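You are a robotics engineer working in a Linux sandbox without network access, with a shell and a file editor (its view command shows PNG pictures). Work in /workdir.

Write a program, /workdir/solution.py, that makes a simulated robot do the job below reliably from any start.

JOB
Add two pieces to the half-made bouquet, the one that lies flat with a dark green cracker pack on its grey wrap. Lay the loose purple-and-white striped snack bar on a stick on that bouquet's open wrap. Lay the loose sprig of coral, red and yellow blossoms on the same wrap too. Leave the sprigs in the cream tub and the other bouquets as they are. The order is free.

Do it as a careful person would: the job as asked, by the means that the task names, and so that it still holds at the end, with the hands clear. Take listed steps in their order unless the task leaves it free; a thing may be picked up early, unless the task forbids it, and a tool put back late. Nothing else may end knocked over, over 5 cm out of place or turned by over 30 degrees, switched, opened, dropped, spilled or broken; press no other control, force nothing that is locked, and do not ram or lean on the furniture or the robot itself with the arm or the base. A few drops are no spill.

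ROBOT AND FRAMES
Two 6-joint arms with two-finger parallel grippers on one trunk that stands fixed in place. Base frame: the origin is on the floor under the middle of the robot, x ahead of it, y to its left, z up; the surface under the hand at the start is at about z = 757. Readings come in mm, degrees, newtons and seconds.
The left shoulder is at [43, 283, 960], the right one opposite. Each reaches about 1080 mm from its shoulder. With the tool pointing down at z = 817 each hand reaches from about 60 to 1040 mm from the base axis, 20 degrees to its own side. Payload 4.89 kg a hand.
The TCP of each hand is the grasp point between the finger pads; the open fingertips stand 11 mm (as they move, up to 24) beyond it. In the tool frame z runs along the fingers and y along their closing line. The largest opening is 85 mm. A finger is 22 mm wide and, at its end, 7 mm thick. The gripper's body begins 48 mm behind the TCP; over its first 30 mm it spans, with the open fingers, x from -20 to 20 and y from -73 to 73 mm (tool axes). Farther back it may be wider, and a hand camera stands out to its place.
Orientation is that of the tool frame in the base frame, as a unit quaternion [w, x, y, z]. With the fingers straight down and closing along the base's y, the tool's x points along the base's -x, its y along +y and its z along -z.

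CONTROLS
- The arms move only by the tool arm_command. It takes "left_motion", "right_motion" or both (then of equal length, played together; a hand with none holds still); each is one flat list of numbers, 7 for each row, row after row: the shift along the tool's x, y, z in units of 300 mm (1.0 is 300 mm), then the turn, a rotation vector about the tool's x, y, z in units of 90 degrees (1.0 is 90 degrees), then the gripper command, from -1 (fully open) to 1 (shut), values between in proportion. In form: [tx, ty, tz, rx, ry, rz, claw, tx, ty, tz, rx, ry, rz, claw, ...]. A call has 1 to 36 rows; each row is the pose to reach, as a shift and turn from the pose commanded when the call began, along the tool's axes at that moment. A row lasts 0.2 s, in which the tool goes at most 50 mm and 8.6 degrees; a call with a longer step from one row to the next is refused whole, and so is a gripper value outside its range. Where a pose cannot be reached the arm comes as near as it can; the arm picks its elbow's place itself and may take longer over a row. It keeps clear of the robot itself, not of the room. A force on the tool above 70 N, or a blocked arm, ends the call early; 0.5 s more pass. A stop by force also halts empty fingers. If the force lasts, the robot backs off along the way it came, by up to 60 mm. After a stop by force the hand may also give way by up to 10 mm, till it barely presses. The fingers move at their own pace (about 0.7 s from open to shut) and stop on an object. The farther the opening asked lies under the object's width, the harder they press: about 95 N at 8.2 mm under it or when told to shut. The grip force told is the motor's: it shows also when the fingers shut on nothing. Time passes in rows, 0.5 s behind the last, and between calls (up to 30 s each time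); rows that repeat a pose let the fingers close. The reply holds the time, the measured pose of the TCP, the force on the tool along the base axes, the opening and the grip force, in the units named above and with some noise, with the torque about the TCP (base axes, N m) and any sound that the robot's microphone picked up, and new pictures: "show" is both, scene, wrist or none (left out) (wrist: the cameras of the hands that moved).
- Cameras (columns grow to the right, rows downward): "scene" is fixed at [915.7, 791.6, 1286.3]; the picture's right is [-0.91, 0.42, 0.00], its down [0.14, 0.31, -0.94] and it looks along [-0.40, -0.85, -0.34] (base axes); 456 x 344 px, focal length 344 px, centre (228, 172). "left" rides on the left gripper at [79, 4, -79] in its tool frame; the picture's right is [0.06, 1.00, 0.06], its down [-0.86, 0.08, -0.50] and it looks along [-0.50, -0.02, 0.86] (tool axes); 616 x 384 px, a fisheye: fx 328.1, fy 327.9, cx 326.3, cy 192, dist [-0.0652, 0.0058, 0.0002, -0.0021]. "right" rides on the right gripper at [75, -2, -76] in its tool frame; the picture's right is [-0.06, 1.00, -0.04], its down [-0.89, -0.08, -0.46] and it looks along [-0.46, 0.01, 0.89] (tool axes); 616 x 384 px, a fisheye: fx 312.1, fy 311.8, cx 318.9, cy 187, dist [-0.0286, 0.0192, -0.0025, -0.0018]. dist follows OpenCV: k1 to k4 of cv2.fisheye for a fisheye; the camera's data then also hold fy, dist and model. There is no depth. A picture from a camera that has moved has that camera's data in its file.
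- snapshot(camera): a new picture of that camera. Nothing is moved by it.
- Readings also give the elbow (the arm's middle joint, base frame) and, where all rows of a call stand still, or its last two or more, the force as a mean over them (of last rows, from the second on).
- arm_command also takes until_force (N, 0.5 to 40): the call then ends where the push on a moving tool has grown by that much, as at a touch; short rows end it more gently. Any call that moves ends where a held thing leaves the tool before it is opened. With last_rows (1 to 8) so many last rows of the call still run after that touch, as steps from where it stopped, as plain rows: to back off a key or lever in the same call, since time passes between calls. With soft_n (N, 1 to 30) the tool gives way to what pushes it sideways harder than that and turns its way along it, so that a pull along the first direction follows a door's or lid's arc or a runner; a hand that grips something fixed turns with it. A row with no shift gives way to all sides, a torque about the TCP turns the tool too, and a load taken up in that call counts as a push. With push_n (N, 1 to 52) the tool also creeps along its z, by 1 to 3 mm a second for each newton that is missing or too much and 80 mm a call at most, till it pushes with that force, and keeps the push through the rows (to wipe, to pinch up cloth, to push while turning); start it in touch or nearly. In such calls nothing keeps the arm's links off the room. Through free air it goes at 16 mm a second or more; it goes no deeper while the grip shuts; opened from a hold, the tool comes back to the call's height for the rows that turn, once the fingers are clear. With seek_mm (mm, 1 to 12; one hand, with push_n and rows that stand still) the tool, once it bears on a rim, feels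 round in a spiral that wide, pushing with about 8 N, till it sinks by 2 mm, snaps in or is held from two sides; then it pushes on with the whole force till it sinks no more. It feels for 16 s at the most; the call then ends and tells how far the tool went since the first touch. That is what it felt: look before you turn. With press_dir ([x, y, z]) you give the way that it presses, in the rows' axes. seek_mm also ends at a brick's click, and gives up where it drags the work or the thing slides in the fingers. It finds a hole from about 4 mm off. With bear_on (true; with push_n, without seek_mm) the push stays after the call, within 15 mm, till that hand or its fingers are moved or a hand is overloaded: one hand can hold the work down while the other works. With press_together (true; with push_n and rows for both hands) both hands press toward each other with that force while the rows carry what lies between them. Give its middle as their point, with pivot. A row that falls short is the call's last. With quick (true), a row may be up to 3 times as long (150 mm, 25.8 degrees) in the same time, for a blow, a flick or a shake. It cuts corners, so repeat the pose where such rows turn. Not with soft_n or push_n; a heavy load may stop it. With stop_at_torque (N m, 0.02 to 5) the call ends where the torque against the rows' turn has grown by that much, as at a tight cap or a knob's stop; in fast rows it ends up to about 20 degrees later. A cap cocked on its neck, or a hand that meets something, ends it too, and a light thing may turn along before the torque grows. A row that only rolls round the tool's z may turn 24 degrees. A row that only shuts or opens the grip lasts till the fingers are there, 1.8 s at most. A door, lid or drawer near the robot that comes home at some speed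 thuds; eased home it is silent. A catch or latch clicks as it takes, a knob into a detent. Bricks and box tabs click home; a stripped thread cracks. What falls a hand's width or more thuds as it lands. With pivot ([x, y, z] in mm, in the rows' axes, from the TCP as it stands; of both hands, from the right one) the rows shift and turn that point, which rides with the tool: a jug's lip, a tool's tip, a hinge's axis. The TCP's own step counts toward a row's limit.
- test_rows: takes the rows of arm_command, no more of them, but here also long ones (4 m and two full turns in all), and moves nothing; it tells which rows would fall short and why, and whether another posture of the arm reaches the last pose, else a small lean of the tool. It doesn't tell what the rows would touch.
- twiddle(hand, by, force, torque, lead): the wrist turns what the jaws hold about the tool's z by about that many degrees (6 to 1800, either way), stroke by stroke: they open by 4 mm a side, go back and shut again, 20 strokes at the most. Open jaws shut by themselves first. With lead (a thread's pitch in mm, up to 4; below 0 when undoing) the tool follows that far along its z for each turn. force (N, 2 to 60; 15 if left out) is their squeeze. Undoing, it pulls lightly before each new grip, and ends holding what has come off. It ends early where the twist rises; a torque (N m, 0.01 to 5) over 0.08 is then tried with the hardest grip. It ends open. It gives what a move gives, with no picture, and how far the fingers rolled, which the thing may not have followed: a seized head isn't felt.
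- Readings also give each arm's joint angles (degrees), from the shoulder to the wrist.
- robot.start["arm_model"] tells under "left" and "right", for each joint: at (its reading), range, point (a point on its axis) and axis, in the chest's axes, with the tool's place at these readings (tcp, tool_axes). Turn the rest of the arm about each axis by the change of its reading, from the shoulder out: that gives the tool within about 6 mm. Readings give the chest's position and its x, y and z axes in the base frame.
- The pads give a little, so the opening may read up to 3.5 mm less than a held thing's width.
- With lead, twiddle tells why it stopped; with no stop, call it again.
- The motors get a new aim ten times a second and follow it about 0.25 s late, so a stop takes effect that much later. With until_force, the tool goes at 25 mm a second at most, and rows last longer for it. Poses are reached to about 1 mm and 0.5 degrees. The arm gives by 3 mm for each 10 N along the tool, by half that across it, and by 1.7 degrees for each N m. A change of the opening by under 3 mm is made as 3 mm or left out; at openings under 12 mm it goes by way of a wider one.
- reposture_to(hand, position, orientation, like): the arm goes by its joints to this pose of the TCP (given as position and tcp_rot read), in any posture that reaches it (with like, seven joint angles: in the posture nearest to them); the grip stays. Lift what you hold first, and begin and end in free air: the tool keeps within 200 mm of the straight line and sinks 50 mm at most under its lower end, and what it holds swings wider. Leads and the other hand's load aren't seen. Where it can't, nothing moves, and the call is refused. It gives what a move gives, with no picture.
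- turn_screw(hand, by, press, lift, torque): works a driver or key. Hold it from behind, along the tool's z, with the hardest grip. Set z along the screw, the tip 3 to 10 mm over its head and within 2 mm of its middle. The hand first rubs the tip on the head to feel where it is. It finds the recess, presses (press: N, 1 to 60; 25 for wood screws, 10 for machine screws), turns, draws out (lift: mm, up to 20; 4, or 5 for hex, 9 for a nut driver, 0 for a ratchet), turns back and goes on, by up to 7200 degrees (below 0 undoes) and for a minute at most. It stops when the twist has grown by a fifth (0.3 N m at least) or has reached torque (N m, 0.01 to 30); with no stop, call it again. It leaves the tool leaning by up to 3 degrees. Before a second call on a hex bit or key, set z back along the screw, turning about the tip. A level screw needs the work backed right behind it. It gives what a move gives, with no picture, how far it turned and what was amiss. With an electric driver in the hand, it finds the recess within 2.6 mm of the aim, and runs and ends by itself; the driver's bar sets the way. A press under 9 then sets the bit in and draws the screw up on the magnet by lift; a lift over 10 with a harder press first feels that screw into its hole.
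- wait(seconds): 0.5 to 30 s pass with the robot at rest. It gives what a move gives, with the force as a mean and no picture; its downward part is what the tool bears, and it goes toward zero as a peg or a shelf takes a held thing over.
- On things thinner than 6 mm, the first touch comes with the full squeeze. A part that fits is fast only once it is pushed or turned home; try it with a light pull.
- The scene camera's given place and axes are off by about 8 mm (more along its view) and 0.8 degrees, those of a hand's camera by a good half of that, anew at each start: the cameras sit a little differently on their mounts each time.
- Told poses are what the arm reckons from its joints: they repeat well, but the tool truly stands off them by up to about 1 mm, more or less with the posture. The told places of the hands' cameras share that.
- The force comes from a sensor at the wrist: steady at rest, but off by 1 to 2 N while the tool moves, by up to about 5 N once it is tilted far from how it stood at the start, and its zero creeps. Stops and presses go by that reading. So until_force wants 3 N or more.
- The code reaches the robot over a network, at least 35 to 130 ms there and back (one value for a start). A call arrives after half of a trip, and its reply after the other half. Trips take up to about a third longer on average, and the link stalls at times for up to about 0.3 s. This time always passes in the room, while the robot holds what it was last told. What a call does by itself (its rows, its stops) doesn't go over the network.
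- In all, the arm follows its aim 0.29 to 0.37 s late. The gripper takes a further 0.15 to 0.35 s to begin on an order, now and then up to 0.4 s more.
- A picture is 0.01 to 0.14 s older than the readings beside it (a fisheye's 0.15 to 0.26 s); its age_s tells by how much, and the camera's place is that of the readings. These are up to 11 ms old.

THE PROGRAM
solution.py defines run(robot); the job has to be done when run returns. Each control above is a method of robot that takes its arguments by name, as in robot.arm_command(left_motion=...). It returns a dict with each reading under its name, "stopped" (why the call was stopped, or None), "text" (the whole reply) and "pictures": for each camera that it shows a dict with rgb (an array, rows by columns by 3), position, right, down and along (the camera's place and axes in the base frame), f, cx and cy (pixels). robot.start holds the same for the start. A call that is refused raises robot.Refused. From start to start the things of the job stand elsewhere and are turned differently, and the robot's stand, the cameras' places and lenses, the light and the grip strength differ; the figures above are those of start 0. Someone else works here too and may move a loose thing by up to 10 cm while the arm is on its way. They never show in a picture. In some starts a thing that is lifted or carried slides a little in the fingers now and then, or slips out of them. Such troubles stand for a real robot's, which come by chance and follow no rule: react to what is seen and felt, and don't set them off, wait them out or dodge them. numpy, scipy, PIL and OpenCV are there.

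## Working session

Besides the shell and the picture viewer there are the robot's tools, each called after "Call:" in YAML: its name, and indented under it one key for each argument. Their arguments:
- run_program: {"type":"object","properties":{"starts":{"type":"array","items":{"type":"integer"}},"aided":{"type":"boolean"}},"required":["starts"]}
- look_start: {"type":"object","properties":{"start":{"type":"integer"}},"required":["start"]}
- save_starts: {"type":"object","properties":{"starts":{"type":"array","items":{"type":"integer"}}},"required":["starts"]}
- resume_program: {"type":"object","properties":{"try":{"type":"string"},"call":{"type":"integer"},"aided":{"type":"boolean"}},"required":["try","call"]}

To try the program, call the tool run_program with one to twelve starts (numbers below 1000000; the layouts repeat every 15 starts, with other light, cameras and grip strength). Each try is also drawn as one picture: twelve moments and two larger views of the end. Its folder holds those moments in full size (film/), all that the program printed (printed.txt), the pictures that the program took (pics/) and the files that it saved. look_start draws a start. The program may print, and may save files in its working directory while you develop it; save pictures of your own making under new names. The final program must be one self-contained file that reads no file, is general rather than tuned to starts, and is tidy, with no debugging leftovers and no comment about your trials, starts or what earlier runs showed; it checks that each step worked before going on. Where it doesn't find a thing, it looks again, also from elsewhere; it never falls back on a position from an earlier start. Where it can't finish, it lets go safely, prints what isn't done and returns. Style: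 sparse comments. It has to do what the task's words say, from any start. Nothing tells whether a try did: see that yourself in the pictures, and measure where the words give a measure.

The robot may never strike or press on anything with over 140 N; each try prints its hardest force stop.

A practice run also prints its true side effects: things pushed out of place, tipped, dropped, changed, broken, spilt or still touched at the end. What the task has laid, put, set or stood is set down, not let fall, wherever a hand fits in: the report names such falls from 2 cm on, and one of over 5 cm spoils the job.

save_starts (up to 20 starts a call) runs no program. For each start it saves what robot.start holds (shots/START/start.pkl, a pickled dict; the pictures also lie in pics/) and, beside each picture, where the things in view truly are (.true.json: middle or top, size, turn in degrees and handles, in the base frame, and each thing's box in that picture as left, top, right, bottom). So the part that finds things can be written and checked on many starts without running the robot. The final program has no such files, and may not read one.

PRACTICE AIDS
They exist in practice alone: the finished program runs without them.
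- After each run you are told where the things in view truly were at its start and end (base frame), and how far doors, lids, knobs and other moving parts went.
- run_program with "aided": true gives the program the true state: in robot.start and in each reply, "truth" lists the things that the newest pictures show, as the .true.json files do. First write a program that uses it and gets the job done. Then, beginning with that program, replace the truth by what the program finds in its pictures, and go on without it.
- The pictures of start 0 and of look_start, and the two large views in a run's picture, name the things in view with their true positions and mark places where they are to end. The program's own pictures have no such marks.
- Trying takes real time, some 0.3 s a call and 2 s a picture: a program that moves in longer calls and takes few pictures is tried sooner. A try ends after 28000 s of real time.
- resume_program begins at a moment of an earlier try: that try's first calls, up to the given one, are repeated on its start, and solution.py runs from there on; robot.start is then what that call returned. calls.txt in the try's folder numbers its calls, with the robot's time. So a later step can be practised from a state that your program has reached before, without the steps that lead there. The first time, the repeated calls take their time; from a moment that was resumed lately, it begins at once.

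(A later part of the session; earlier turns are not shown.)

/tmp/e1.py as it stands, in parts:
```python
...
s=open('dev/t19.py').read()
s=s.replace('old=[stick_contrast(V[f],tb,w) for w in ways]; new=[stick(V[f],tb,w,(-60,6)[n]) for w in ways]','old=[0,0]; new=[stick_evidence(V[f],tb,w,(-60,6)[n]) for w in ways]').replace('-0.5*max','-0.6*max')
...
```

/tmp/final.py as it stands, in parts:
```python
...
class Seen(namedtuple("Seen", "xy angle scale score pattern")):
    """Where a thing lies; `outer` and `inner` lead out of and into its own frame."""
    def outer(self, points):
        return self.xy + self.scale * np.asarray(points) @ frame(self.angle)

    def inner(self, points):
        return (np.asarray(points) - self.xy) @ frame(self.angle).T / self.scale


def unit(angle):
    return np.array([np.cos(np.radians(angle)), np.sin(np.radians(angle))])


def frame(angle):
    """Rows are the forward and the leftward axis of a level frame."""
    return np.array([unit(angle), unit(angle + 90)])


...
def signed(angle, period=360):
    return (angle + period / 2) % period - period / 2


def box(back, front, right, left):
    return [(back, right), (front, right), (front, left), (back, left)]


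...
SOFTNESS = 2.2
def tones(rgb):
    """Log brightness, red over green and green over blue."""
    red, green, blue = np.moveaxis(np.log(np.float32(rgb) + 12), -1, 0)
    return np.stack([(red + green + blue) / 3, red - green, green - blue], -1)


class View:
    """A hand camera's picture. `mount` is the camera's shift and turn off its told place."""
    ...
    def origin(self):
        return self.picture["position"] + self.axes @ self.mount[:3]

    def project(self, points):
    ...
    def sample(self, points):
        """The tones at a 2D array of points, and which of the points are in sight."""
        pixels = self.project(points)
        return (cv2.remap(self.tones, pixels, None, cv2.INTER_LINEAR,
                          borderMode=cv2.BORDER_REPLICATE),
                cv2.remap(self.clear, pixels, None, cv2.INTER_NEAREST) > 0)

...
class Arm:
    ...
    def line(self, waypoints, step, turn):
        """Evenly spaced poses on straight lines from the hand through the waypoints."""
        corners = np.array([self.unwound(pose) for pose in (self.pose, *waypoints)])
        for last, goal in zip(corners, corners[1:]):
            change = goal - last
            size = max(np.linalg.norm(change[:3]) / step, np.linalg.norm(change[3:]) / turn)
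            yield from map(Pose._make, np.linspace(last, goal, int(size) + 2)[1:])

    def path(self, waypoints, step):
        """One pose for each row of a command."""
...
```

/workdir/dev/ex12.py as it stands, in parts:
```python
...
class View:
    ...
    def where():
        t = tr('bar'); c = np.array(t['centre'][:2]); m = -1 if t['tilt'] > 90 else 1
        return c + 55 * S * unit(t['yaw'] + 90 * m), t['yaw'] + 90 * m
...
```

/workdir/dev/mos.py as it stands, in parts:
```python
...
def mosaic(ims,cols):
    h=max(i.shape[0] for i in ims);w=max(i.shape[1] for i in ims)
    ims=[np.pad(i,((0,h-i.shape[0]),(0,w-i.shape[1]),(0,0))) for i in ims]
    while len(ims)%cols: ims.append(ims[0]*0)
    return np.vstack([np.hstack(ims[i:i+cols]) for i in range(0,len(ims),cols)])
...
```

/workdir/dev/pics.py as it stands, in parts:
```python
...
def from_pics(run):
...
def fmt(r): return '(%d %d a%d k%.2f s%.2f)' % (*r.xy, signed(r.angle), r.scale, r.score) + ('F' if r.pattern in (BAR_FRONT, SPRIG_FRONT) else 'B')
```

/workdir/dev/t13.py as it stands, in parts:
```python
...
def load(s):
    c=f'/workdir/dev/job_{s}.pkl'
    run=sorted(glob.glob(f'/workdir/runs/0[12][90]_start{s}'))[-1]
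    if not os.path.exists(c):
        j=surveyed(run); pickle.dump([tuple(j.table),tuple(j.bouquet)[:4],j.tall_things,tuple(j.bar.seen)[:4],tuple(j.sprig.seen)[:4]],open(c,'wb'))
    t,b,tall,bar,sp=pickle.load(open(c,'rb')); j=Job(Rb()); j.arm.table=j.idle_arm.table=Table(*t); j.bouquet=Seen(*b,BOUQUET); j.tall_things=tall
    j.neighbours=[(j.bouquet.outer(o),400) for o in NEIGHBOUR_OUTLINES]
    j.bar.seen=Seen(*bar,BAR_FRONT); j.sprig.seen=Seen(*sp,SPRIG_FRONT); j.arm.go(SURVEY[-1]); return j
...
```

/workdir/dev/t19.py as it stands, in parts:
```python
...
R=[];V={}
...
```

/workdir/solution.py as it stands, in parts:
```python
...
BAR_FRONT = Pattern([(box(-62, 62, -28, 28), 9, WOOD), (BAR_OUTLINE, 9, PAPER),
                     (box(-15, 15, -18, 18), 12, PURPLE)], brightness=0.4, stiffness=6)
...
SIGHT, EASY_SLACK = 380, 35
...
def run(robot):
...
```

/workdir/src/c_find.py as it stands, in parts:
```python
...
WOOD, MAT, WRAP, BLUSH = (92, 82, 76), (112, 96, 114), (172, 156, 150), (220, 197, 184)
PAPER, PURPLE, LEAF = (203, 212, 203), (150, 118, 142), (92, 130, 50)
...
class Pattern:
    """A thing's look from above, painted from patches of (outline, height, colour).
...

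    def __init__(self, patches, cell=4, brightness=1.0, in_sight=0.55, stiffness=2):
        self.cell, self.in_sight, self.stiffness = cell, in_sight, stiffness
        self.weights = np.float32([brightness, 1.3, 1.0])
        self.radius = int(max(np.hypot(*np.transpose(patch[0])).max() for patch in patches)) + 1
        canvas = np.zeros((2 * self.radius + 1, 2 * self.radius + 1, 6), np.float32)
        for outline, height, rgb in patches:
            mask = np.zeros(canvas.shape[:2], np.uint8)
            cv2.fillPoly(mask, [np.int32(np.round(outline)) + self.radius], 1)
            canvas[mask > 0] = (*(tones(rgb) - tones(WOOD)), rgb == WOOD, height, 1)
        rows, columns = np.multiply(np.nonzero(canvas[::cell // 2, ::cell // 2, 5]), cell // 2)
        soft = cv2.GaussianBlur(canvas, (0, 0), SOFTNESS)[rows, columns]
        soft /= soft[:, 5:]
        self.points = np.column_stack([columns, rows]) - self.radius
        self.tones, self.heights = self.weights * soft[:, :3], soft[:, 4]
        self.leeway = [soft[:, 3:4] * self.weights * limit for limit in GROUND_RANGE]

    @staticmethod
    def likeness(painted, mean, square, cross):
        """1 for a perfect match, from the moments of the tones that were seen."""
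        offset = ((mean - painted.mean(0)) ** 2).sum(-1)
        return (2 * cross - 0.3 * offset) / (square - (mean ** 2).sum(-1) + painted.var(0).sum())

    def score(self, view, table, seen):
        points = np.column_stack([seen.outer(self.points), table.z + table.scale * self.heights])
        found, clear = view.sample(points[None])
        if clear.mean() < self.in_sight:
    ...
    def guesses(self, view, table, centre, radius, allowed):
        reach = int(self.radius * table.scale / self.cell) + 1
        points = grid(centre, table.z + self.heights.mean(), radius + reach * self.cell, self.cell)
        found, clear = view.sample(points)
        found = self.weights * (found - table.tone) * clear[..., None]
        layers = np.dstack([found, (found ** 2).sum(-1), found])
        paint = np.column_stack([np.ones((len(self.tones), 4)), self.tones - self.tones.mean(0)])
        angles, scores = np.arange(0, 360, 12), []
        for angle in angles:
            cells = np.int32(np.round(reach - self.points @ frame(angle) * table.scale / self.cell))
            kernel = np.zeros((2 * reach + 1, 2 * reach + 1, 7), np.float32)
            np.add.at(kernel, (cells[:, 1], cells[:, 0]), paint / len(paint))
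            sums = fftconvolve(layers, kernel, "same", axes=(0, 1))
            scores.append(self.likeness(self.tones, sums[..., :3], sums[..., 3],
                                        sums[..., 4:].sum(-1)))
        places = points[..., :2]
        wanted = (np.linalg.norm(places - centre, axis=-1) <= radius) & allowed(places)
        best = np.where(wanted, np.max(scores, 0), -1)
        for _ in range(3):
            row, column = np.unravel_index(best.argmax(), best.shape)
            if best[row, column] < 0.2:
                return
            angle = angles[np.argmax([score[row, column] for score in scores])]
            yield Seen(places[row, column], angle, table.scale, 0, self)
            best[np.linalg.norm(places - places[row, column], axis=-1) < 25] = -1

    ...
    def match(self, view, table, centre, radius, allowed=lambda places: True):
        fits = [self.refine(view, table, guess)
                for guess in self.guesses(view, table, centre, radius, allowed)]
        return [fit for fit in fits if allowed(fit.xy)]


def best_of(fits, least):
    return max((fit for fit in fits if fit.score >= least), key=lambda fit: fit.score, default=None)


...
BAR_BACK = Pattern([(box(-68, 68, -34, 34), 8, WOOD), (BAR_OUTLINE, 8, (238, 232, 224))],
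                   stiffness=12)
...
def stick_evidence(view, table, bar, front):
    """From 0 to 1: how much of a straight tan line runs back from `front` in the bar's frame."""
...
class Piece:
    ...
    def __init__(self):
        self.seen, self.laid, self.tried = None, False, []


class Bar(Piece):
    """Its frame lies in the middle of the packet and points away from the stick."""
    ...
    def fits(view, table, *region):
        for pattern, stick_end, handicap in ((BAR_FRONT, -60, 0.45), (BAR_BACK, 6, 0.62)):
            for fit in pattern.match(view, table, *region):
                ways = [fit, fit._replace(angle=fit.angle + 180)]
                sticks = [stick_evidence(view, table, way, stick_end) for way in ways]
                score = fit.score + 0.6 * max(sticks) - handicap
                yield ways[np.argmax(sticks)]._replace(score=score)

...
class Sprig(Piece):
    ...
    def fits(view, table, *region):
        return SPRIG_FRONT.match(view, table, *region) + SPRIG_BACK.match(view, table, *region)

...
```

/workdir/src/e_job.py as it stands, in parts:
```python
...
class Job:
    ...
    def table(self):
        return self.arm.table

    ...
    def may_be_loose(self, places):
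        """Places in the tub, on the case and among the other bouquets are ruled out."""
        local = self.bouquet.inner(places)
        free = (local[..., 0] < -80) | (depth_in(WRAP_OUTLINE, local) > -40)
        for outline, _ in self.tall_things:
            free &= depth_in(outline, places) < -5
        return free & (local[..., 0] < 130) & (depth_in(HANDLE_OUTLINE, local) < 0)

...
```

```bash
cd /workdir && cat > dev/u2.py <<'E'
exec(open('/workdir/dev/pics.py').read())
sys.path.insert(0,'dev'); from mos import mosaic
def crop(v,table,seen,h=9,k=5,x0=-80,x1=70,w=30):
    a,b=np.meshgrid(np.arange(x0,x1,1/k),np.arange(w,-w,-1/k))
    P=np.dstack([seen.outer(np.dstack([a,b])),np.full(a.shape,table.z+h)])
    im=cv2.remap(v.picture['rgb'],v.project(P),None,cv2.INTER_CUBIC)[...,::-1].copy()
    for x in range(x0,x1,10): cv2.line(im,((x-x0)*k,0),((x-x0)*k,12 if x%50==0 else 5),(0,255,255),1)
    for y in range(-w,w,10): cv2.line(im,(0,(w-y)*k),(12 if y==0 else 5,(w-y)*k),(0,255,255),1)
    return im
if __name__=='__main__':
    ims=[]
    j=from_pics('043_start200012')
    for n,g in ((35,85),(51,60),(66,85),(76,60),(87,85),(97,60)):
        v=j.view(n,g); c=v.origin[:2] if n<60 else np.array([672,-148]); f=best_of(Bar.fits(v,j.table,c,200 if n<60 else 20),0); print(n,fmt(f)); ims.append(crop(v,j.table,f._replace(scale=j.table.scale)))
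    c=np.array([803,-144])+55*unit(154-90)
    for n in (106,111,115): ims.append(crop(j.view(n),j.table,Seen(c,64,j.table.scale,0,None)))
    j=from_pics('043_start200018'); c=np.array([727,-245])+55*.88*unit(70)
    for n in (234,239,129):
        v=j.view(n); ims.append(crop(v,j.table,Seen(c,70,j.table.scale,0,None) if n>200 else best_of(Bar.fits(v,j.table,v.origin[:2],200),0)))
    cv2.imwrite('t.png',mosaic(ims,2))
E
python3 dev/u2.py
```

```text
35 (485 164 a-71 k0.99 s1.05)F
51 (486 165 a-70 k0.95 s0.84)F
66 (673 -148 a-137 k1.00 s0.89)B
76 (693 -128 a-135 k0.99 s0.60)B
87 (672 -147 a-137 k1.00 s0.78)B
97 (666 -152 a-138 k0.95 s0.33)B
```

View /workdir/t.png

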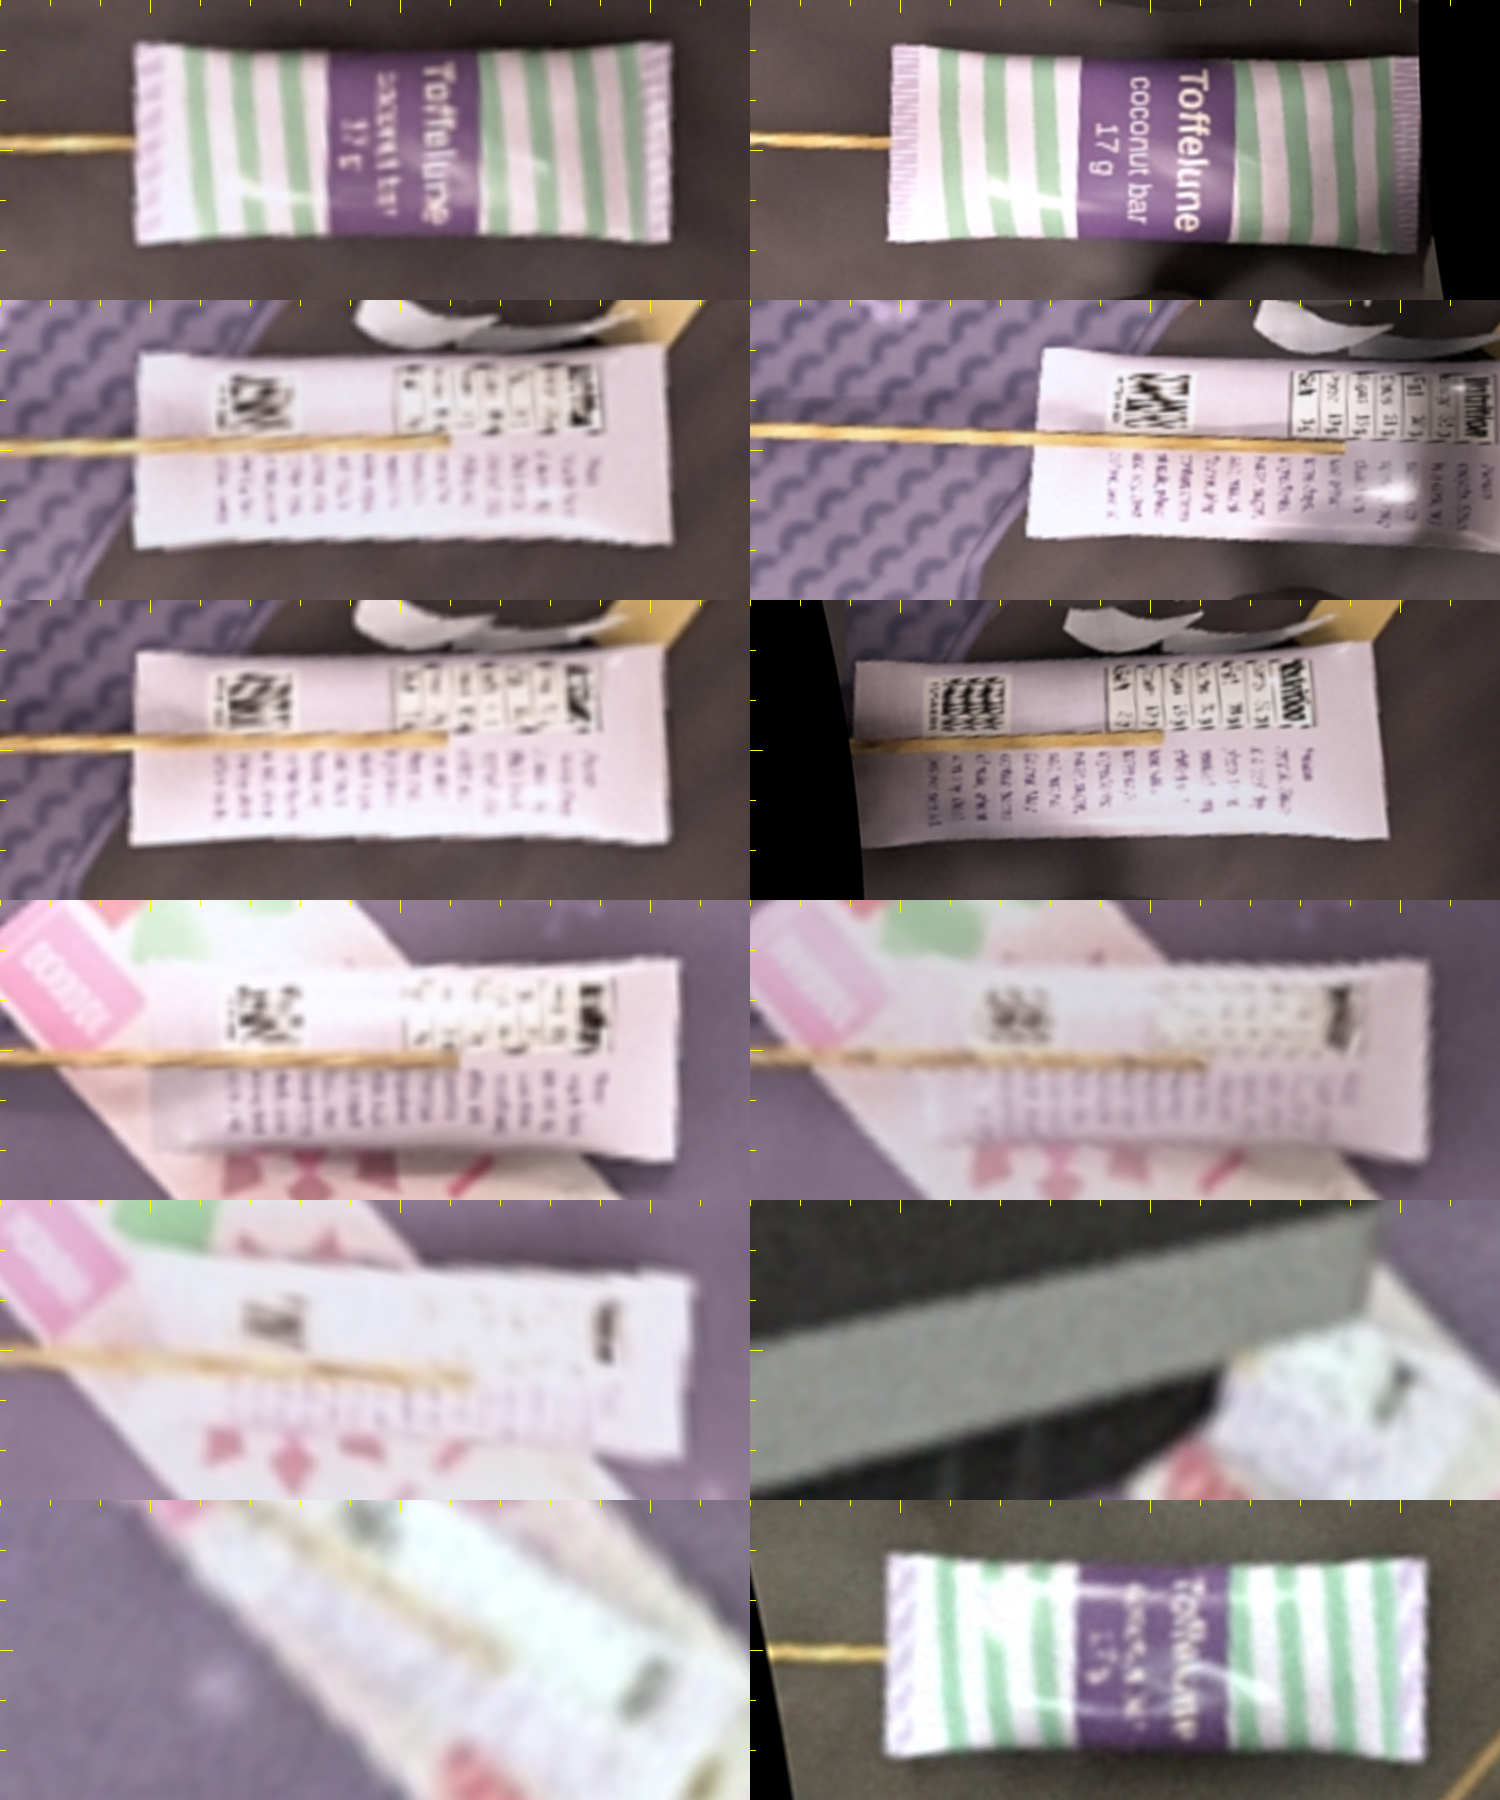

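```bash
cd /workdir && cp solution.py dev/sol_v043.py && mkdir -p dev/src043 && cp src/*.py dev/src043/ && cat > dev/u3.py <<'E'
# labels: best fits of the present detector in all views of the recent runs
exec(open('/workdir/dev/pics.py').read())
from multiprocessing import Pool
def one(run):
    try: j=from_pics(run)
    except Exception as e: return run,None
    pk=[(f.split('/')[-1][4:-4],pickle.load(open(f,'rb'))) for f in sorted(glob.glob(f'/workdir/runs/{run}/v*.pkl'))]
    out={}
    for n,d in j.D.items():
        if run.endswith(('200012','200018')) and n>260: continue
        m=[(t,p['gap']) for t,p in pk if np.array_equal(p['pic']['rgb'],d['pic']['rgb'])]
        h=d['position'][2]-j.table.z
        tag,gap=m[0] if m else ('?',85 if h>125 else 60)
        v=j.view(n,gap); f=best_of(Bar.fits(v,j.table,v.origin[:2],min(SIGHT,60+1.2*h),j.may_be_loose),0)
        out[n]=(tag,gap,h,f and (*tuple(f)[:4],f.pattern is BAR_FRONT))
    return run,out
runs=[r.split('/')[-1] for r in sorted(glob.glob('/workdir/runs/04[123]_*'))]
with Pool(2) as p: R=dict(p.map(one,runs,1))
pickle.dump(R,open('dev/labels.pkl','wb'))
for r,o in R.items():
    print(r[4:],o and ' '.join('%d%s%s%.2f'%(n,t[0],'F' if f[4] else 'B',f[3]) for n,(t,g,h,f) in o.items() if f and not f[4] and f[3]>0.5))
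E
time python3 dev/u3.py
```

```text
start4000 
start4003 
start4004 21lB0.68 56sB0.88 61aB0.95 71gB0.67
start4005 
start4006 
start4007 
start4008 
start4009 
start4010 
start4011 
start4012 
start4014 
start5000 
start5003 
start5004 
start5006 7lB0.67
start5007 
start5019 60bB0.59
start200010 
start200011 
start200012 61?B0.89 66?B0.89 76?B0.60 82?B0.90 87?B0.78
start200013 
start200014 30?B0.53
start200015 30?B0.57
start200016 30?B0.51
start200017 
start200018 
start200019 60?B0.67
start200020 
start200021 7?B0.71 30?B0.50
real	5m59.259s
user	11m13.386s
sys	0m6.316s
```

```bash
cd /workdir && cat > dev/u4.py <<'E'
exec(open('/workdir/dev/u2.py').read().split('if __name__')[0])
L=pickle.load(open('dev/labels.pkl','rb')); ims=[]
for run,n in (('041_start4004',21),('041_start4004',56),('041_start4004',61),('041_start4004',71),('042_start5006',7),('042_start5019',60),('043_start200015',30),('043_start200019',60),('043_start200021',7)):
    j=from_pics(run); t,g,h,f=L[run][n]; print(run,n,np.int32(f[0]),int(f[1]))
    ims.append(crop(j.view(n,g),j.table,Seen(*f[:4],None),k=2,x0=-180,x1=90,w=50))
cv2.imwrite('t.png',mosaic(ims,3))
E
python3 dev/u4.py
```

```text
041_start4004 21 [351 234] 354
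041_start4004 56 [ 597 -152] 193
041_start4004 61 [ 593 -153] 194
041_start4004 71 [ 596 -153] 194
042_start5006 7 [411 200] 104
042_start5019 60 [1048   82] 212
043_start200015 30 [ 853 -130] 323
043_start200019 60 [1047   83] 211
043_start200021 7 [410 200] 464
```

View /workdir/t.png

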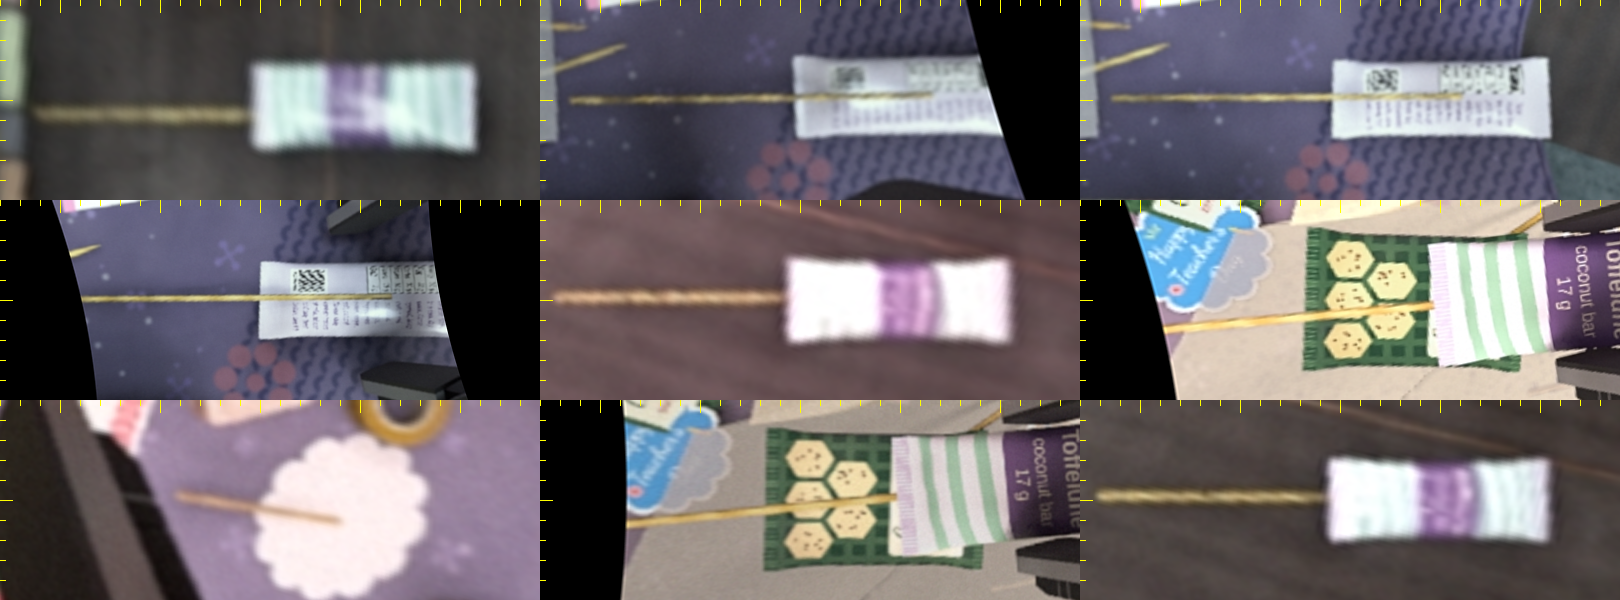

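```bash
cd /workdir && cat > dev/synth.py <<'E'
exec(open('/workdir/dev/pics.py').read())
sys.path.insert(0,'/workdir/dev'); from mos import mosaic
L=pickle.load(open('/workdir/dev/labels.pkl','rb'))
GA,GB=np.meshgrid(np.arange(-172,62,.25),np.arange(-28,28,.25))
def texture(j,n,f):
    v=j.view(n); P=np.dstack([Seen(*f[:4],None).outer(np.dstack([GA,GB])),np.full(GA.shape,j.table.z+9)])
    t=np.float32(cv2.remap(v.picture['rgb'],v.project(P),None,cv2.INTER_CUBIC))
    body=(abs(GA)<52.5)&(abs(GB)<18); white=np.percentile(t[body],85,axis=0)
    stick=(GA>-164)&(GA<=-52.5)&(abs(GB)<1.5); t[stick]=white*(0.9,0.76,0.5)
    return t,np.float32(body|stick),white
def paste(j,n,tex,alpha,seen):
    v=j.view(n); P=np.dstack([seen.outer(np.dstack([GA,GB])),np.where(GA>-54,j.table.z+9,j.table.z+6)])
    px=np.int32(np.round(v.project(P))); H,W=v.clear.shape; ok=(px[...,0]>=0)&(px[...,0]<W)&(px[...,1]>=0)&(px[...,1]<H)
    i=px[ok][:,1]*W+px[ok][:,0]; c=np.maximum(np.bincount(i,minlength=H*W),1)
    acc=np.dstack([(np.bincount(i,w[ok],H*W)/c).reshape(H,W) for w in (*np.moveaxis(tex*alpha[...,None],-1,0),alpha)])
    acc=cv2.GaussianBlur(acc,(0,0),0.6)*v.clear[...,None]
    d=j.D[n]; rgb=np.uint8(np.clip(d['pic']['rgb']*(1-acc[...,3:])+acc[...,:3],0,255))
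    return dict(d['pic'],rgb=rgb)
if __name__=='__main__':
    rng=np.random.default_rng(1); S=[]
    backs=[texture(from_pics(r),n,L[r][n][3]) for r,n in (('041_start4004',61),('043_start200012',66),('043_start200012',87))]
    for run,o in L.items():
        j=from_pics(run); ns=list(o)
        src=[n for n in ns[6:] if o[n][3] and o[n][3][4] and o[n][3][3]>0.8 and 120<o[n][2]<160]
        if not src: continue
        front=texture(j,src[0],o[src[0]][3])
        lane=[n for n in ns if o[n][2]>120 and o[n][1]>80 and np.linalg.norm(j.bouquet.inner(j.view(n).origin[:2])-(-200,0))<200]
        for k in range(8):
            for _ in range(200):
                n=rng.choice(lane); local=(rng.uniform(-330,-110),rng.uniform(-110,50)); 
                seen=Seen(j.bouquet.outer(local),j.bouquet.angle+rng.normal(12,30)+180*(rng.random()<.3),j.table.scale,0,None)
                pts=np.insert(seen.outer(list(product(range(-50,51,10),(-18,0,18)))),2,j.table.z+9,axis=1)
                f=o[n][3]
                if j.view(n).sample(pts[None])[1].mean()>0.9 and j.may_be_loose(pts[:,:2]).all() and not (f and f[3]>0.55 and np.linalg.norm(f[0]-seen.xy)<120) and not (run.endswith(('200012','200018')) and n>100): break
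            else: continue
            if k%2: t,a,w=backs[rng.integers(3)]; t=t*front[2]/w
            else: t,a,w=front
            S.append(dict(run=run,n=n,front=not k%2,xy=seen.xy,angle=seen.angle,pic=paste(j,n,t,a,seen),h=o[n][2],other=f[0] if f and f[3]>0.6 else None))
    pickle.dump(S,open('dev/synth.pkl','wb')); print(len(S))
    cv2.imwrite('t.png',mosaic([cv2.resize(s['pic']['rgb'][...,::-1],None,fx=.7,fy=.7) for s in S[3::19][:12]],4))
E
time python3 dev/synth.py
```

```text
192
real	0m23.086s
user	0m21.412s
sys	0m1.647s
```

View /workdir/t.png

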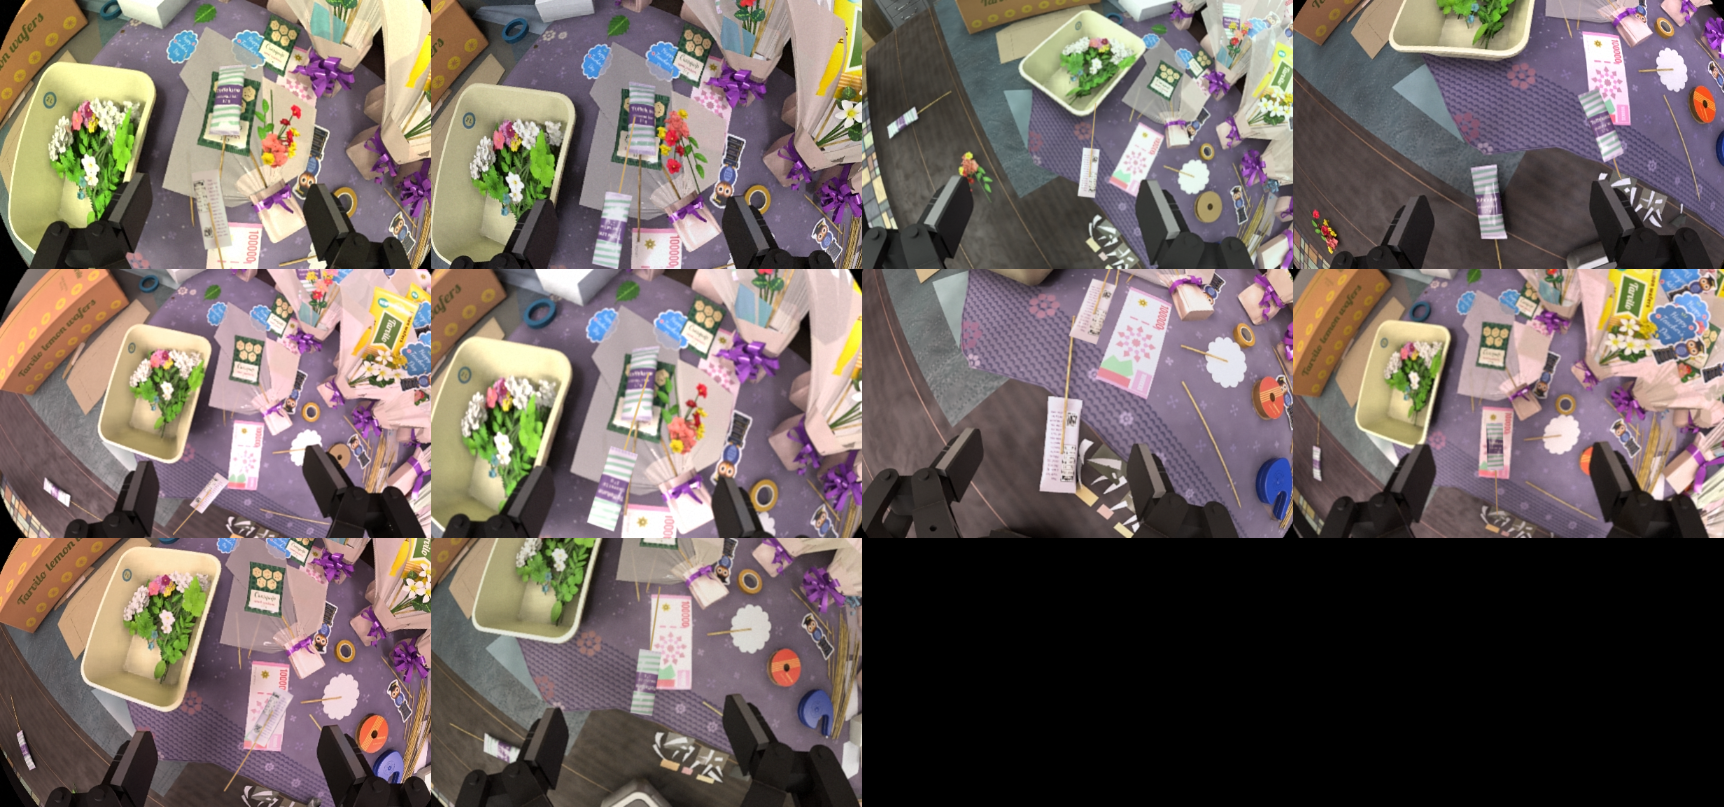

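```bash
cd /workdir && python3 - <<'E'
import sys; sys.path.insert(0,'dev'); from sub import sub
sub('src/c_find.py',
('''    def __init__(self, patches, cell=4, brightness=1.0, in_sight=0.55, stiffness=2):
        self.cell, self.in_sight, self.stiffness = cell, in_sight, stiffness
''','''    def __init__(self, patches, cell=4, brightness=1.0, cast=0.3, in_sight=0.55, stiffness=2):
        self.cell, self.cast, self.in_sight, self.stiffness = cell, cast, in_sight, stiffness
'''),
('''    @staticmethod
    def likeness(painted, mean''','''    def likeness(self, painted, mean'''),
('''        return (2 * cross - 0.3 * offset) / (square - (mean ** 2).sum(-1) + painted.var(0).sum())
''','''        spread = square - (mean ** 2).sum(-1) + painted.var(0).sum()
        return (2 * cross - self.cast * offset) / spread
'''))
E
cat > dev/u5.py <<'E'
exec(open('/workdir/dev/synth.py').read().split("if __name__")[0])
from multiprocessing import Pool
import functools
S=pickle.load(open('/workdir/dev/synth.pkl','rb'))
J=functools.lru_cache(None)(from_pics)
def real(run,n,xy,angle,gap=85): S.append(dict(run=run,n=n,front=False,xy=np.array(xy),angle=angle,pic=J(run).D[n]['pic'],h=J(run).D[n]['position'][2]-J(run).table.z,other=None,gap=gap,real=True))
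for n in (61,66,76,82,87,97): real('043_start200012',n,(672,-148),-137,60 if n in (76,97) else 85)
for n in (106,111,115,120,187,191,195): real('043_start200012',n,(828,-92),64)
for n in (226,230,234,239,252,275,299): real('043_start200018',n,(738,-190),32)
for n in (56,61,71): real('041_start4004',n,(594,-153),194,60 if n==71 else 85)
def view_of(s):
    j=J(s['run']); d=j.D[s['n']]; return j,View(s['pic'],d['position'],d['axes'],s.get('gap',85),j.arm.mount,j.table.z)
def cands(args):
    i,name=args; s=S[i]; j,v=view_of(s); pat,end,both=PATS[name]; out=[]
    c,r=(s['xy']+(5,3),25) if s['h']<100 else (j.bouquet.outer((-200,-30)),230)
    for f in pat.match(v,j.table,c,r,j.may_be_loose):
        if s['other'] is not None and np.linalg.norm(f.xy-s['other'])<70: continue
        ways=[f,f._replace(angle=f.angle+180)][:1+both]; st=[stick_evidence(v,j.table,w,end) for w in ways]; f=ways[np.argmax(st)]
        e=(f.xy-s['xy'])@frame(s['angle']).T
        out.append((f.score,max(st),*e,signed(f.angle-s['angle']),*j.bouquet.inner(f.xy)))
    return np.array(out).reshape(-1,7)
good=lambda c:(abs(c[:,2])<12)&(abs(c[:,3])<8)&(abs(c[:,4])<12)
bad=lambda c:(np.hypot(c[:,2],c[:,3])>25)
def evaluate(name,front):
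    with Pool(2) as p: C=p.map(cands,[(i,name) for i in range(len(S))],8)
    pickle.dump(C,open(f'/workdir/dev/c_{name}.pkl','wb'))
    P=np.array([c[good(c)][c[good(c),0].argmax()] if good(c).any() else np.zeros(7) for s,c in zip(S,C) if s['front']==front and 'real' not in s])
    N=np.vstack([c[bad(c)] for c in C]); q=[5,10,25,50,90]
    print(name,'missed',(P[:,0]==0).sum(),'of',len(P),'fit',np.percentile(P[:,0],q).round(2),'sum',np.percentile(P[:,0]+.6*P[:,1],q).round(2),'err',P[P[:,0]>0,2:5].mean(0).round(1),P[P[:,0]>0,2:5].std(0).round(1))
    print('  neg fit',np.sort(N[:,0])[::-1][[0,1,2,5,10,30]].round(2),'sum',*['%.2f+%.2f@%d,%d'%(c[0],.6*c[1],*c[5:]) for c in N[np.argsort(-N[:,0]-.6*N[:,1])[:6]]])
    if not front: print('  real',*['%d:%s'%(s['n'],'%.2f+%.2f'%tuple(c[good(c)][c[good(c),0].argmax(),:2]*(1,.6)) if good(c).any() else '-') for s,c in zip(S,C) if 'real' in s])
WHITE=(232,218,218)
def back(cell=3,b=0.5,cast=0.03):
    return Pattern([(box(-47,47,-14,14),9,WHITE),(box(-37,40,-14,-3),9,(214,192,200)),(box(0,41,3,14),9,(215,208,196)),(box(-33,-21,4,14),9,(150,142,134)),(box(34,39,5,14),9,(130,122,115)),(box(-47,10,-1,1),11,(205,160,100))],cell=cell,brightness=b,cast=cast,stiffness=6)
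def front(cell=4,b=0.4,cast=0.3):
    return Pattern([(box(-47,47,-15,15),9,WHITE),*[(box(x-2,x+2,-15,15),10,(160,198,160)) for x in (-40,-30,-20,18,28,38)],(box(-15,15,-15,15),12,PURPLE)],cell=cell,brightness=b,cast=cast,stiffness=6)
PATS=dict(F=(BAR_FRONT,-60,1),B=(BAR_BACK,6,1),PB=(back(),6,0),PF=(front(),-60,1))
if __name__=='__main__':
    for n in PATS: t=time.time(); evaluate(n,n[-1]=='F'); print('  %.2fs'%((time.time()-t)*2/len(S)),flush=True)
E
python3 dev/u5.py
```

```text
F missed 8 of 96 fit [0.   0.71 0.79 0.84 0.91] sum [0.   1.08 1.22 1.33 1.48] err [-0.1  0.2  0.2] [0.3 1.6 2. ]
  neg fit [0.76 0.75 0.75 0.74 0.72 0.69] sum 0.53+0.54@-104,24 0.53+0.54@-283,-24 0.75+0.30@-234,14 0.74+0.30@-285,-11 0.57+0.46@-101,47 0.75+0.28@-199,-135
  0.25s
B missed 40 of 96 fit [0.   0.   0.   0.76 0.91] sum [0.   0.   0.   1.22 1.47] err [ 0.2 -0.5 -0.5] [1.4 1.  1.9]
  neg fit [0.82 0.81 0.81 0.81 0.81 0.79] sum 0.78+0.53@-136,40 0.78+0.53@-136,40 0.74+0.52@-249,-29 0.79+0.43@-126,44 0.79+0.43@-126,44 0.71+0.51@-347,-10
  real 61:0.91+0.60 66:0.91+0.60 76:- 82:0.92+0.60 87:0.91+0.48 97:0.53+0.43 106:- 111:- 115:- 120:- 187:- 191:- 195:- 226:- 230:- 234:- 239:- 252:- 275:- 299:- 56:0.90+0.60 61:0.97+0.60 71:0.72+0.57
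  0.31s
PB missed 0 of 96 fit [0.63 0.64 0.67 0.69 0.75] sum [1.08 1.1  1.16 1.23 1.31] err [-0.8  1.6 -0.2] [0.6 0.4 0.4]
  neg fit [0.5  0.48 0.47 0.47 0.47 0.43] sum 0.47+0.60@-13,-46 0.44+0.60@-270,-136 0.44+0.60@-270,-136 0.44+0.60@-270,-136 0.44+0.60@-270,-136 0.44+0.60@-270,-136
  real 61:0.78+0.60 66:0.76+0.60 76:0.35+0.56 82:0.76+0.60 87:0.74+0.48 97:0.40+0.41 106:0.76+0.47 111:0.73+0.55 115:0.67+0.54 120:0.70+0.41 187:0.74+0.55 191:0.66+0.55 195:0.70+0.41 226:- 230:0.74+0.38 234:- 239:0.63+0.49 252:- 275:- 299:- 56:0.59+0.60 61:0.75+0.60 71:-
  0.38s
PF missed 4 of 96 fit [0.73 0.77 0.82 0.86 0.91] sum [1.07 1.14 1.23 1.39 1.5 ] err [-0.7 -0.3  1.2] [0.7 0.8 0.8]
  neg fit [0.76 0.76 0.76 0.72 0.71 0.68] sum 0.64+0.57@-281,-30 0.52+0.57@-112,-27 0.76+0.29@-131,-120 0.76+0.29@-131,-120 0.76+0.29@-131,-120 0.61+0.43@-112,-25
  0.17s
```

```bash
cd /workdir && cat > dev/u6.py <<'E'
exec(open('/workdir/dev/u5.py').read().split("if __name__=='__main__':\n    for n")[0])
# regress the patch colours of the back on the real views
shapes=dict(white=box(-47,47,-14,14),text=box(-37,40,-13,-2),table=box(0,41,4,14),code=box(-33,-21,5,14),head=box(34,39,5,14),stick=box(-47,10,0,2))
cv=np.zeros((101,101,len(shapes)+1),np.float32)
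for k,o in enumerate(shapes.values()):
    m=np.zeros((101,101),np.uint8); cv2.fillPoly(m,[np.int32(o)+50],1); cv[m>0]=[*np.eye(len(shapes))[k],1]
r,c=np.nonzero(cv[...,-1]); A=cv2.GaussianBlur(cv,(0,0),SOFTNESS)[r,c]; A=A[:,:-1]/A[:,-1:]; pts=np.column_stack([c,r])-50
T=[]
for s in S:
    if 'real' not in s or s['h']<100: continue
    j,v=view_of(s); f=best_of(PATS['PB'][0].match(v,j.table,s['xy'],20),0.6)
    if not f: continue
    t,cl=v.sample(np.insert(f.outer(pts-(0,1)),2,j.table.z+9,axis=1)[None]); x=np.linalg.lstsq(A[cl[0]],t[cl]-j.table.tone,rcond=None)[0]
    T.append(x); print(s['n'],'%.2f'%(f.scale/j.table.scale),x[0].round(2),(x[1:]-x[0]).round(2).tolist())
print(np.median(T,0)[0], tones(WHITE)-tones(WOOD))
for n,t in zip(shapes,np.median(np.array(T)-np.array(T)[:,:1],0)+np.median(T,0)[0]+tones(WOOD)):
    g=t[0]-(t[1]-t[2])/3; print(n,np.int32(np.exp([g+t[1],g,g-t[2]])-12))
E
python3 dev/u6.py
```

```text
61 0.99 [ 0.76 -0.08 -0.05] [[-0.019999999552965164, 0.009999999776482582, -0.009999999776482582], [-0.10999999940395355, -0.0, 0.05999999865889549], [-0.3400000035762787, -0.019999999552965164, 0.05000000074505806], [-0.38999998569488525, -0.019999999552965164, 0.029999999329447746], [-0.4000000059604645, 0.15000000596046448, 0.3100000023841858]]
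66 1.00 [ 0.73 -0.09 -0.05] [[0.0, -0.0, -0.009999999776482582], [-0.05999999865889549, -0.009999999776482582, 0.05000000074505806], [-0.36000001430511475, 0.0, 0.03999999910593033], [-0.4399999976158142, 0.029999999329447746, 0.05999999865889549], [-0.28999999165534973, 0.12999999523162842, 0.3100000023841858]]
82 0.98 [ 0.75 -0.08 -0.05] [[0.009999999776482582, -0.0, -0.009999999776482582], [-0.07999999821186066, -0.009999999776482582, 0.05999999865889549], [-0.3499999940395355, -0.009999999776482582, 0.05000000074505806], [-0.36000001430511475, -0.0, 0.05000000074505806], [-0.36000001430511475, 0.15000000596046448, 0.3400000035762787]]
87 0.99 [ 0.73 -0.07 -0.05] [[0.05000000074505806, -0.019999999552965164, -0.019999999552965164], [-0.05000000074505806, -0.019999999552965164, 0.05000000074505806], [-0.3799999952316284, -0.009999999776482582, 0.05999999865889549], [-0.4000000059604645, -0.009999999776482582, 0.05000000074505806], [-0.33000001311302185, 0.15000000596046448, 0.3499999940395355]]
106 1.00 [ 0.77 -0.09 -0.05] [[-0.1899999976158142, 0.05999999865889549, -0.029999999329447746], [0.009999999776482582, -0.029999999329447746, 0.03999999910593033], [-0.1599999964237213, -0.029999999329447746, 0.03999999910593033], [-0.6800000071525574, 0.05000000074505806, 0.07000000029802322], [-0.4399999976158142, 0.1599999964237213, 0.28999999165534973]]
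111 1.00 [ 0.64 -0.09 -0.05] [[-0.10999999940395355, 0.05000000074505806, -0.029999999329447746], [0.009999999776482582, -0.019999999552965164, 0.03999999910593033], [-0.1899999976158142, -0.009999999776482582, 0.05000000074505806], [-0.6000000238418579, 0.05999999865889549, 0.07000000029802322], [-0.23000000417232513, 0.10000000149011612, 0.2199999988079071]]
115 1.01 [ 0.77 -0.13 -0.05] [[-0.03999999910593033, 0.03999999910593033, -0.009999999776482582], [0.019999999552965164, -0.019999999552965164, 0.009999999776482582], [-0.20000000298023224, 0.03999999910593033, 0.05000000074505806], [-0.23999999463558197, 0.029999999329447746, 0.019999999552965164], [-0.1599999964237213, 0.10000000149011612, 0.20999999344348907]]
120 1.00 [ 0.8  -0.12 -0.05] [[-0.07000000029802322, 0.05999999865889549, -0.009999999776482582], [0.0, -0.019999999552965164, 0.009999999776482582], [-0.2199999988079071, 0.029999999329447746, 0.05000000074505806], [-0.30000001192092896, 0.03999999910593033, 0.019999999552965164], [-0.23000000417232513, 0.11999999731779099, 0.18000000715255737]]
187 1.00 [ 0.75 -0.09 -0.05] [[-0.10999999940395355, 0.05000000074505806, -0.029999999329447746], [0.009999999776482582, -0.019999999552965164, 0.03999999910593033], [-0.1899999976158142, -0.009999999776482582, 0.05000000074505806], [-0.6299999952316284, 0.05999999865889549, 0.07000000029802322], [-0.23000000417232513, 0.10999999940395355, 0.20999999344348907]]
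191 1.02 [ 0.84 -0.13 -0.04] [[-0.029999999329447746, 0.03999999910593033, -0.019999999552965164], [0.019999999552965164, -0.019999999552965164, 0.009999999776482582], [-0.20000000298023224, 0.03999999910593033, 0.03999999910593033], [-0.2199999988079071, 0.029999999329447746, 0.009999999776482582], [-0.1599999964237213, 0.10000000149011612, 0.18000000715255737]]
195 1.00 [ 0.81 -0.12 -0.05] [[-0.07000000029802322, 0.05999999865889549, -0.009999999776482582], [0.009999999776482582, -0.019999999552965164, 0.019999999552965164], [-0.2199999988079071, 0.029999999329447746, 0.03999999910593033], [-0.36000001430511475, 0.03999999910593033, 0.029999999329447746], [-0.20000000298023224, 0.10999999940395355, 0.18000000715255737]]
230 1.00 [ 0.92 -0.05 -0.15] [[-0.10000000149011612, 0.029999999329447746, -0.029999999329447746], [0.05000000074505806, -0.03999999910593033, 0.029999999329447746], [-0.30000001192092896, 0.0, 0.07000000029802322], [-0.33000001311302185, -0.009999999776482582, 0.029999999329447746], [-0.38999998569488525, 0.10000000149011612, 0.20999999344348907]]
239 1.02 [ 1.03 -0.07 -0.15] [[-0.03999999910593033, 0.029999999329447746, -0.029999999329447746], [0.029999999329447746, -0.029999999329447746, 0.019999999552965164], [-0.18000000715255737, -0.009999999776482582, 0.05000000074505806], [-0.25, -0.0, 0.019999999552965164], [-0.17000000178813934, 0.07000000029802322, 0.12999999523162842]]
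61 0.99 [ 0.86 -0.04 -0.04] [[-0.0, 0.009999999776482582, -0.009999999776482582], [-0.07999999821186066, -0.019999999552965164, 0.03999999910593033], [-0.28999999165534973, -0.029999999329447746, 0.029999999329447746], [-0.3700000047683716, -0.029999999329447746, 0.029999999329447746], [-0.30000001192092896, 0.07000000029802322, 0.25]]
[ 0.7694657  -0.08594615 -0.04760828] [ 0.90276814 -0.04200745 -0.06595802]
white [196 193 189]
text [192 182 181]
table [198 199 187]
code [157 155 145]
head [136 130 124]
stick [174 152 117]
```

```bash
cd /workdir && python3 - <<'E'
import sys; sys.path.insert(0,'dev'); from sub import sub
sub('src/c_find.py',
('''        found = self.weights * (found - table.tone) * clear[..., None]
''','''        found = np.where(clear[..., None], self.weights * (found - table.tone), self.tones.mean(0))
'''))
E
cat > dev/u7.py <<'E'
exec(open('/workdir/dev/u5.py').read().split("if __name__=='__main__':\n    for n")[0])
def back(cell=3,b=0.5,cast=0.03,w=14):
    return Pattern([(box(-47,47,-w,w),9,(204,198,196)),(box(-37,40,-13,-2),9,(198,186,187)),(box(0,41,4,w),9,(202,200,190)),(box(-33,-21,5,w),9,(158,154,145)),(box(34,39,5,w),9,(138,131,125)),(box(-47,10,0,2),11,(178,152,113))],cell=cell,brightness=b,cast=cast,stiffness=6)
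PATS.update(a=(back(3,.5,.03),6,0),b=(back(3,.3,.03),6,0),c=(back(4,.4,.03),6,0),d=(back(3,.4,.015,13),6,0))
for n in 'abcd': t=time.time(); evaluate(n,False); print('  %.2fs'%((time.time()-t)*2/len(S)),flush=True)
E
python3 dev/u7.py
```

```text
a missed 0 of 96 fit [0.64 0.66 0.69 0.75 0.79] sum [1.08 1.1  1.2  1.25 1.38] err [-0.6  0.8 -0.1] [0.5 0.4 0.4]
  neg fit [0.55 0.52 0.51 0.48 0.45 0.4 ] sum 0.45+0.60@-14,-47 0.52+0.49@-59,53 0.39+0.60@-269,-135 0.39+0.60@-269,-135 0.39+0.60@-269,-135 0.39+0.60@-269,-135
  real 61:0.79+0.60 66:0.78+0.60 76:- 82:0.75+0.60 87:0.72+0.48 97:0.31+0.42 106:0.70+0.47 111:0.74+0.54 115:0.76+0.55 120:0.76+0.40 187:0.76+0.55 191:0.74+0.55 195:0.77+0.41 226:- 230:0.73+0.38 234:- 239:0.67+0.49 252:-1.00+0.30 275:- 299:- 56:0.61+0.60 61:0.82+0.60 71:0.26+0.57
  0.33s
b missed 0 of 96 fit [0.67 0.68 0.71 0.77 0.82] sum [1.1  1.13 1.23 1.28 1.4 ] err [-0.4  1.   0.3] [0.5 0.4 0.4]
  neg fit [0.64 0.59 0.58 0.57 0.53 0.49] sum 0.49+0.60@-233,41 0.49+0.60@-233,41 0.49+0.60@-234,40 0.48+0.60@-232,-126 0.48+0.60@-14,-47 0.48+0.59@-269,-135
  real 61:0.82+0.60 66:0.80+0.60 76:0.41+0.56 82:0.78+0.60 87:0.74+0.48 97:0.46+0.42 106:0.77+0.47 111:0.78+0.55 115:0.75+0.54 120:0.75+0.41 187:0.80+0.55 191:0.73+0.54 195:0.75+0.41 226:- 230:0.77+0.38 234:- 239:0.71+0.49 252:- 275:- 299:- 56:0.69+0.60 61:0.86+0.60 71:0.47+0.57
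  0.34s
c missed 0 of 96 fit [0.64 0.66 0.68 0.75 0.8 ] sum [1.07 1.1  1.2  1.26 1.38] err [-0.6  0.8 -0.1] [0.5 0.4 0.4]
  neg fit [0.57 0.57 0.56 0.51 0.49 0.44] sum 0.57+0.60@-57,-9 0.46+0.60@-14,-47 0.43+0.59@-269,-135 0.43+0.59@-269,-135 0.43+0.59@-269,-135 0.43+0.59@-269,-135
  real 61:0.79+0.60 66:0.78+0.60 76:0.31+0.56 82:0.75+0.60 87:0.71+0.48 97:0.37+0.42 106:0.72+0.47 111:0.75+0.54 115:0.74+0.54 120:0.74+0.41 187:0.77+0.55 191:0.72+0.55 195:0.75+0.41 226:- 230:0.75+0.38 234:- 239:0.69+0.50 252:-1.00+0.30 275:- 299:- 56:0.65+0.60 61:0.83+0.60 71:0.34+0.57
  0.15s
d missed 0 of 96 fit [0.71 0.72 0.74 0.79 0.83] sum [1.13 1.16 1.25 1.3  1.41] err [-0.4  1.2  0.5] [0.5 0.4 0.3]
  neg fit [0.6  0.59 0.58 0.56 0.53 0.5 ] sum 0.51+0.60@-233,41 0.51+0.60@-233,40 0.51+0.60@-233,40 0.51+0.60@-233,40 0.50+0.60@-14,-47 0.50+0.60@-232,-126
  real 61:0.82+0.60 66:0.80+0.60 76:0.33+0.56 82:0.79+0.60 87:0.75+0.48 97:0.40+0.42 106:0.77+0.47 111:0.80+0.55 115:0.80+0.54 120:0.79+0.40 187:0.81+0.55 191:0.78+0.54 195:0.80+0.41 226:- 230:0.79+0.38 234:- 239:0.77+0.49 252:-1.00+0.30 275:- 299:- 56:0.66+0.60 61:0.85+0.60 71:0.38+0.57
  0.36s
```

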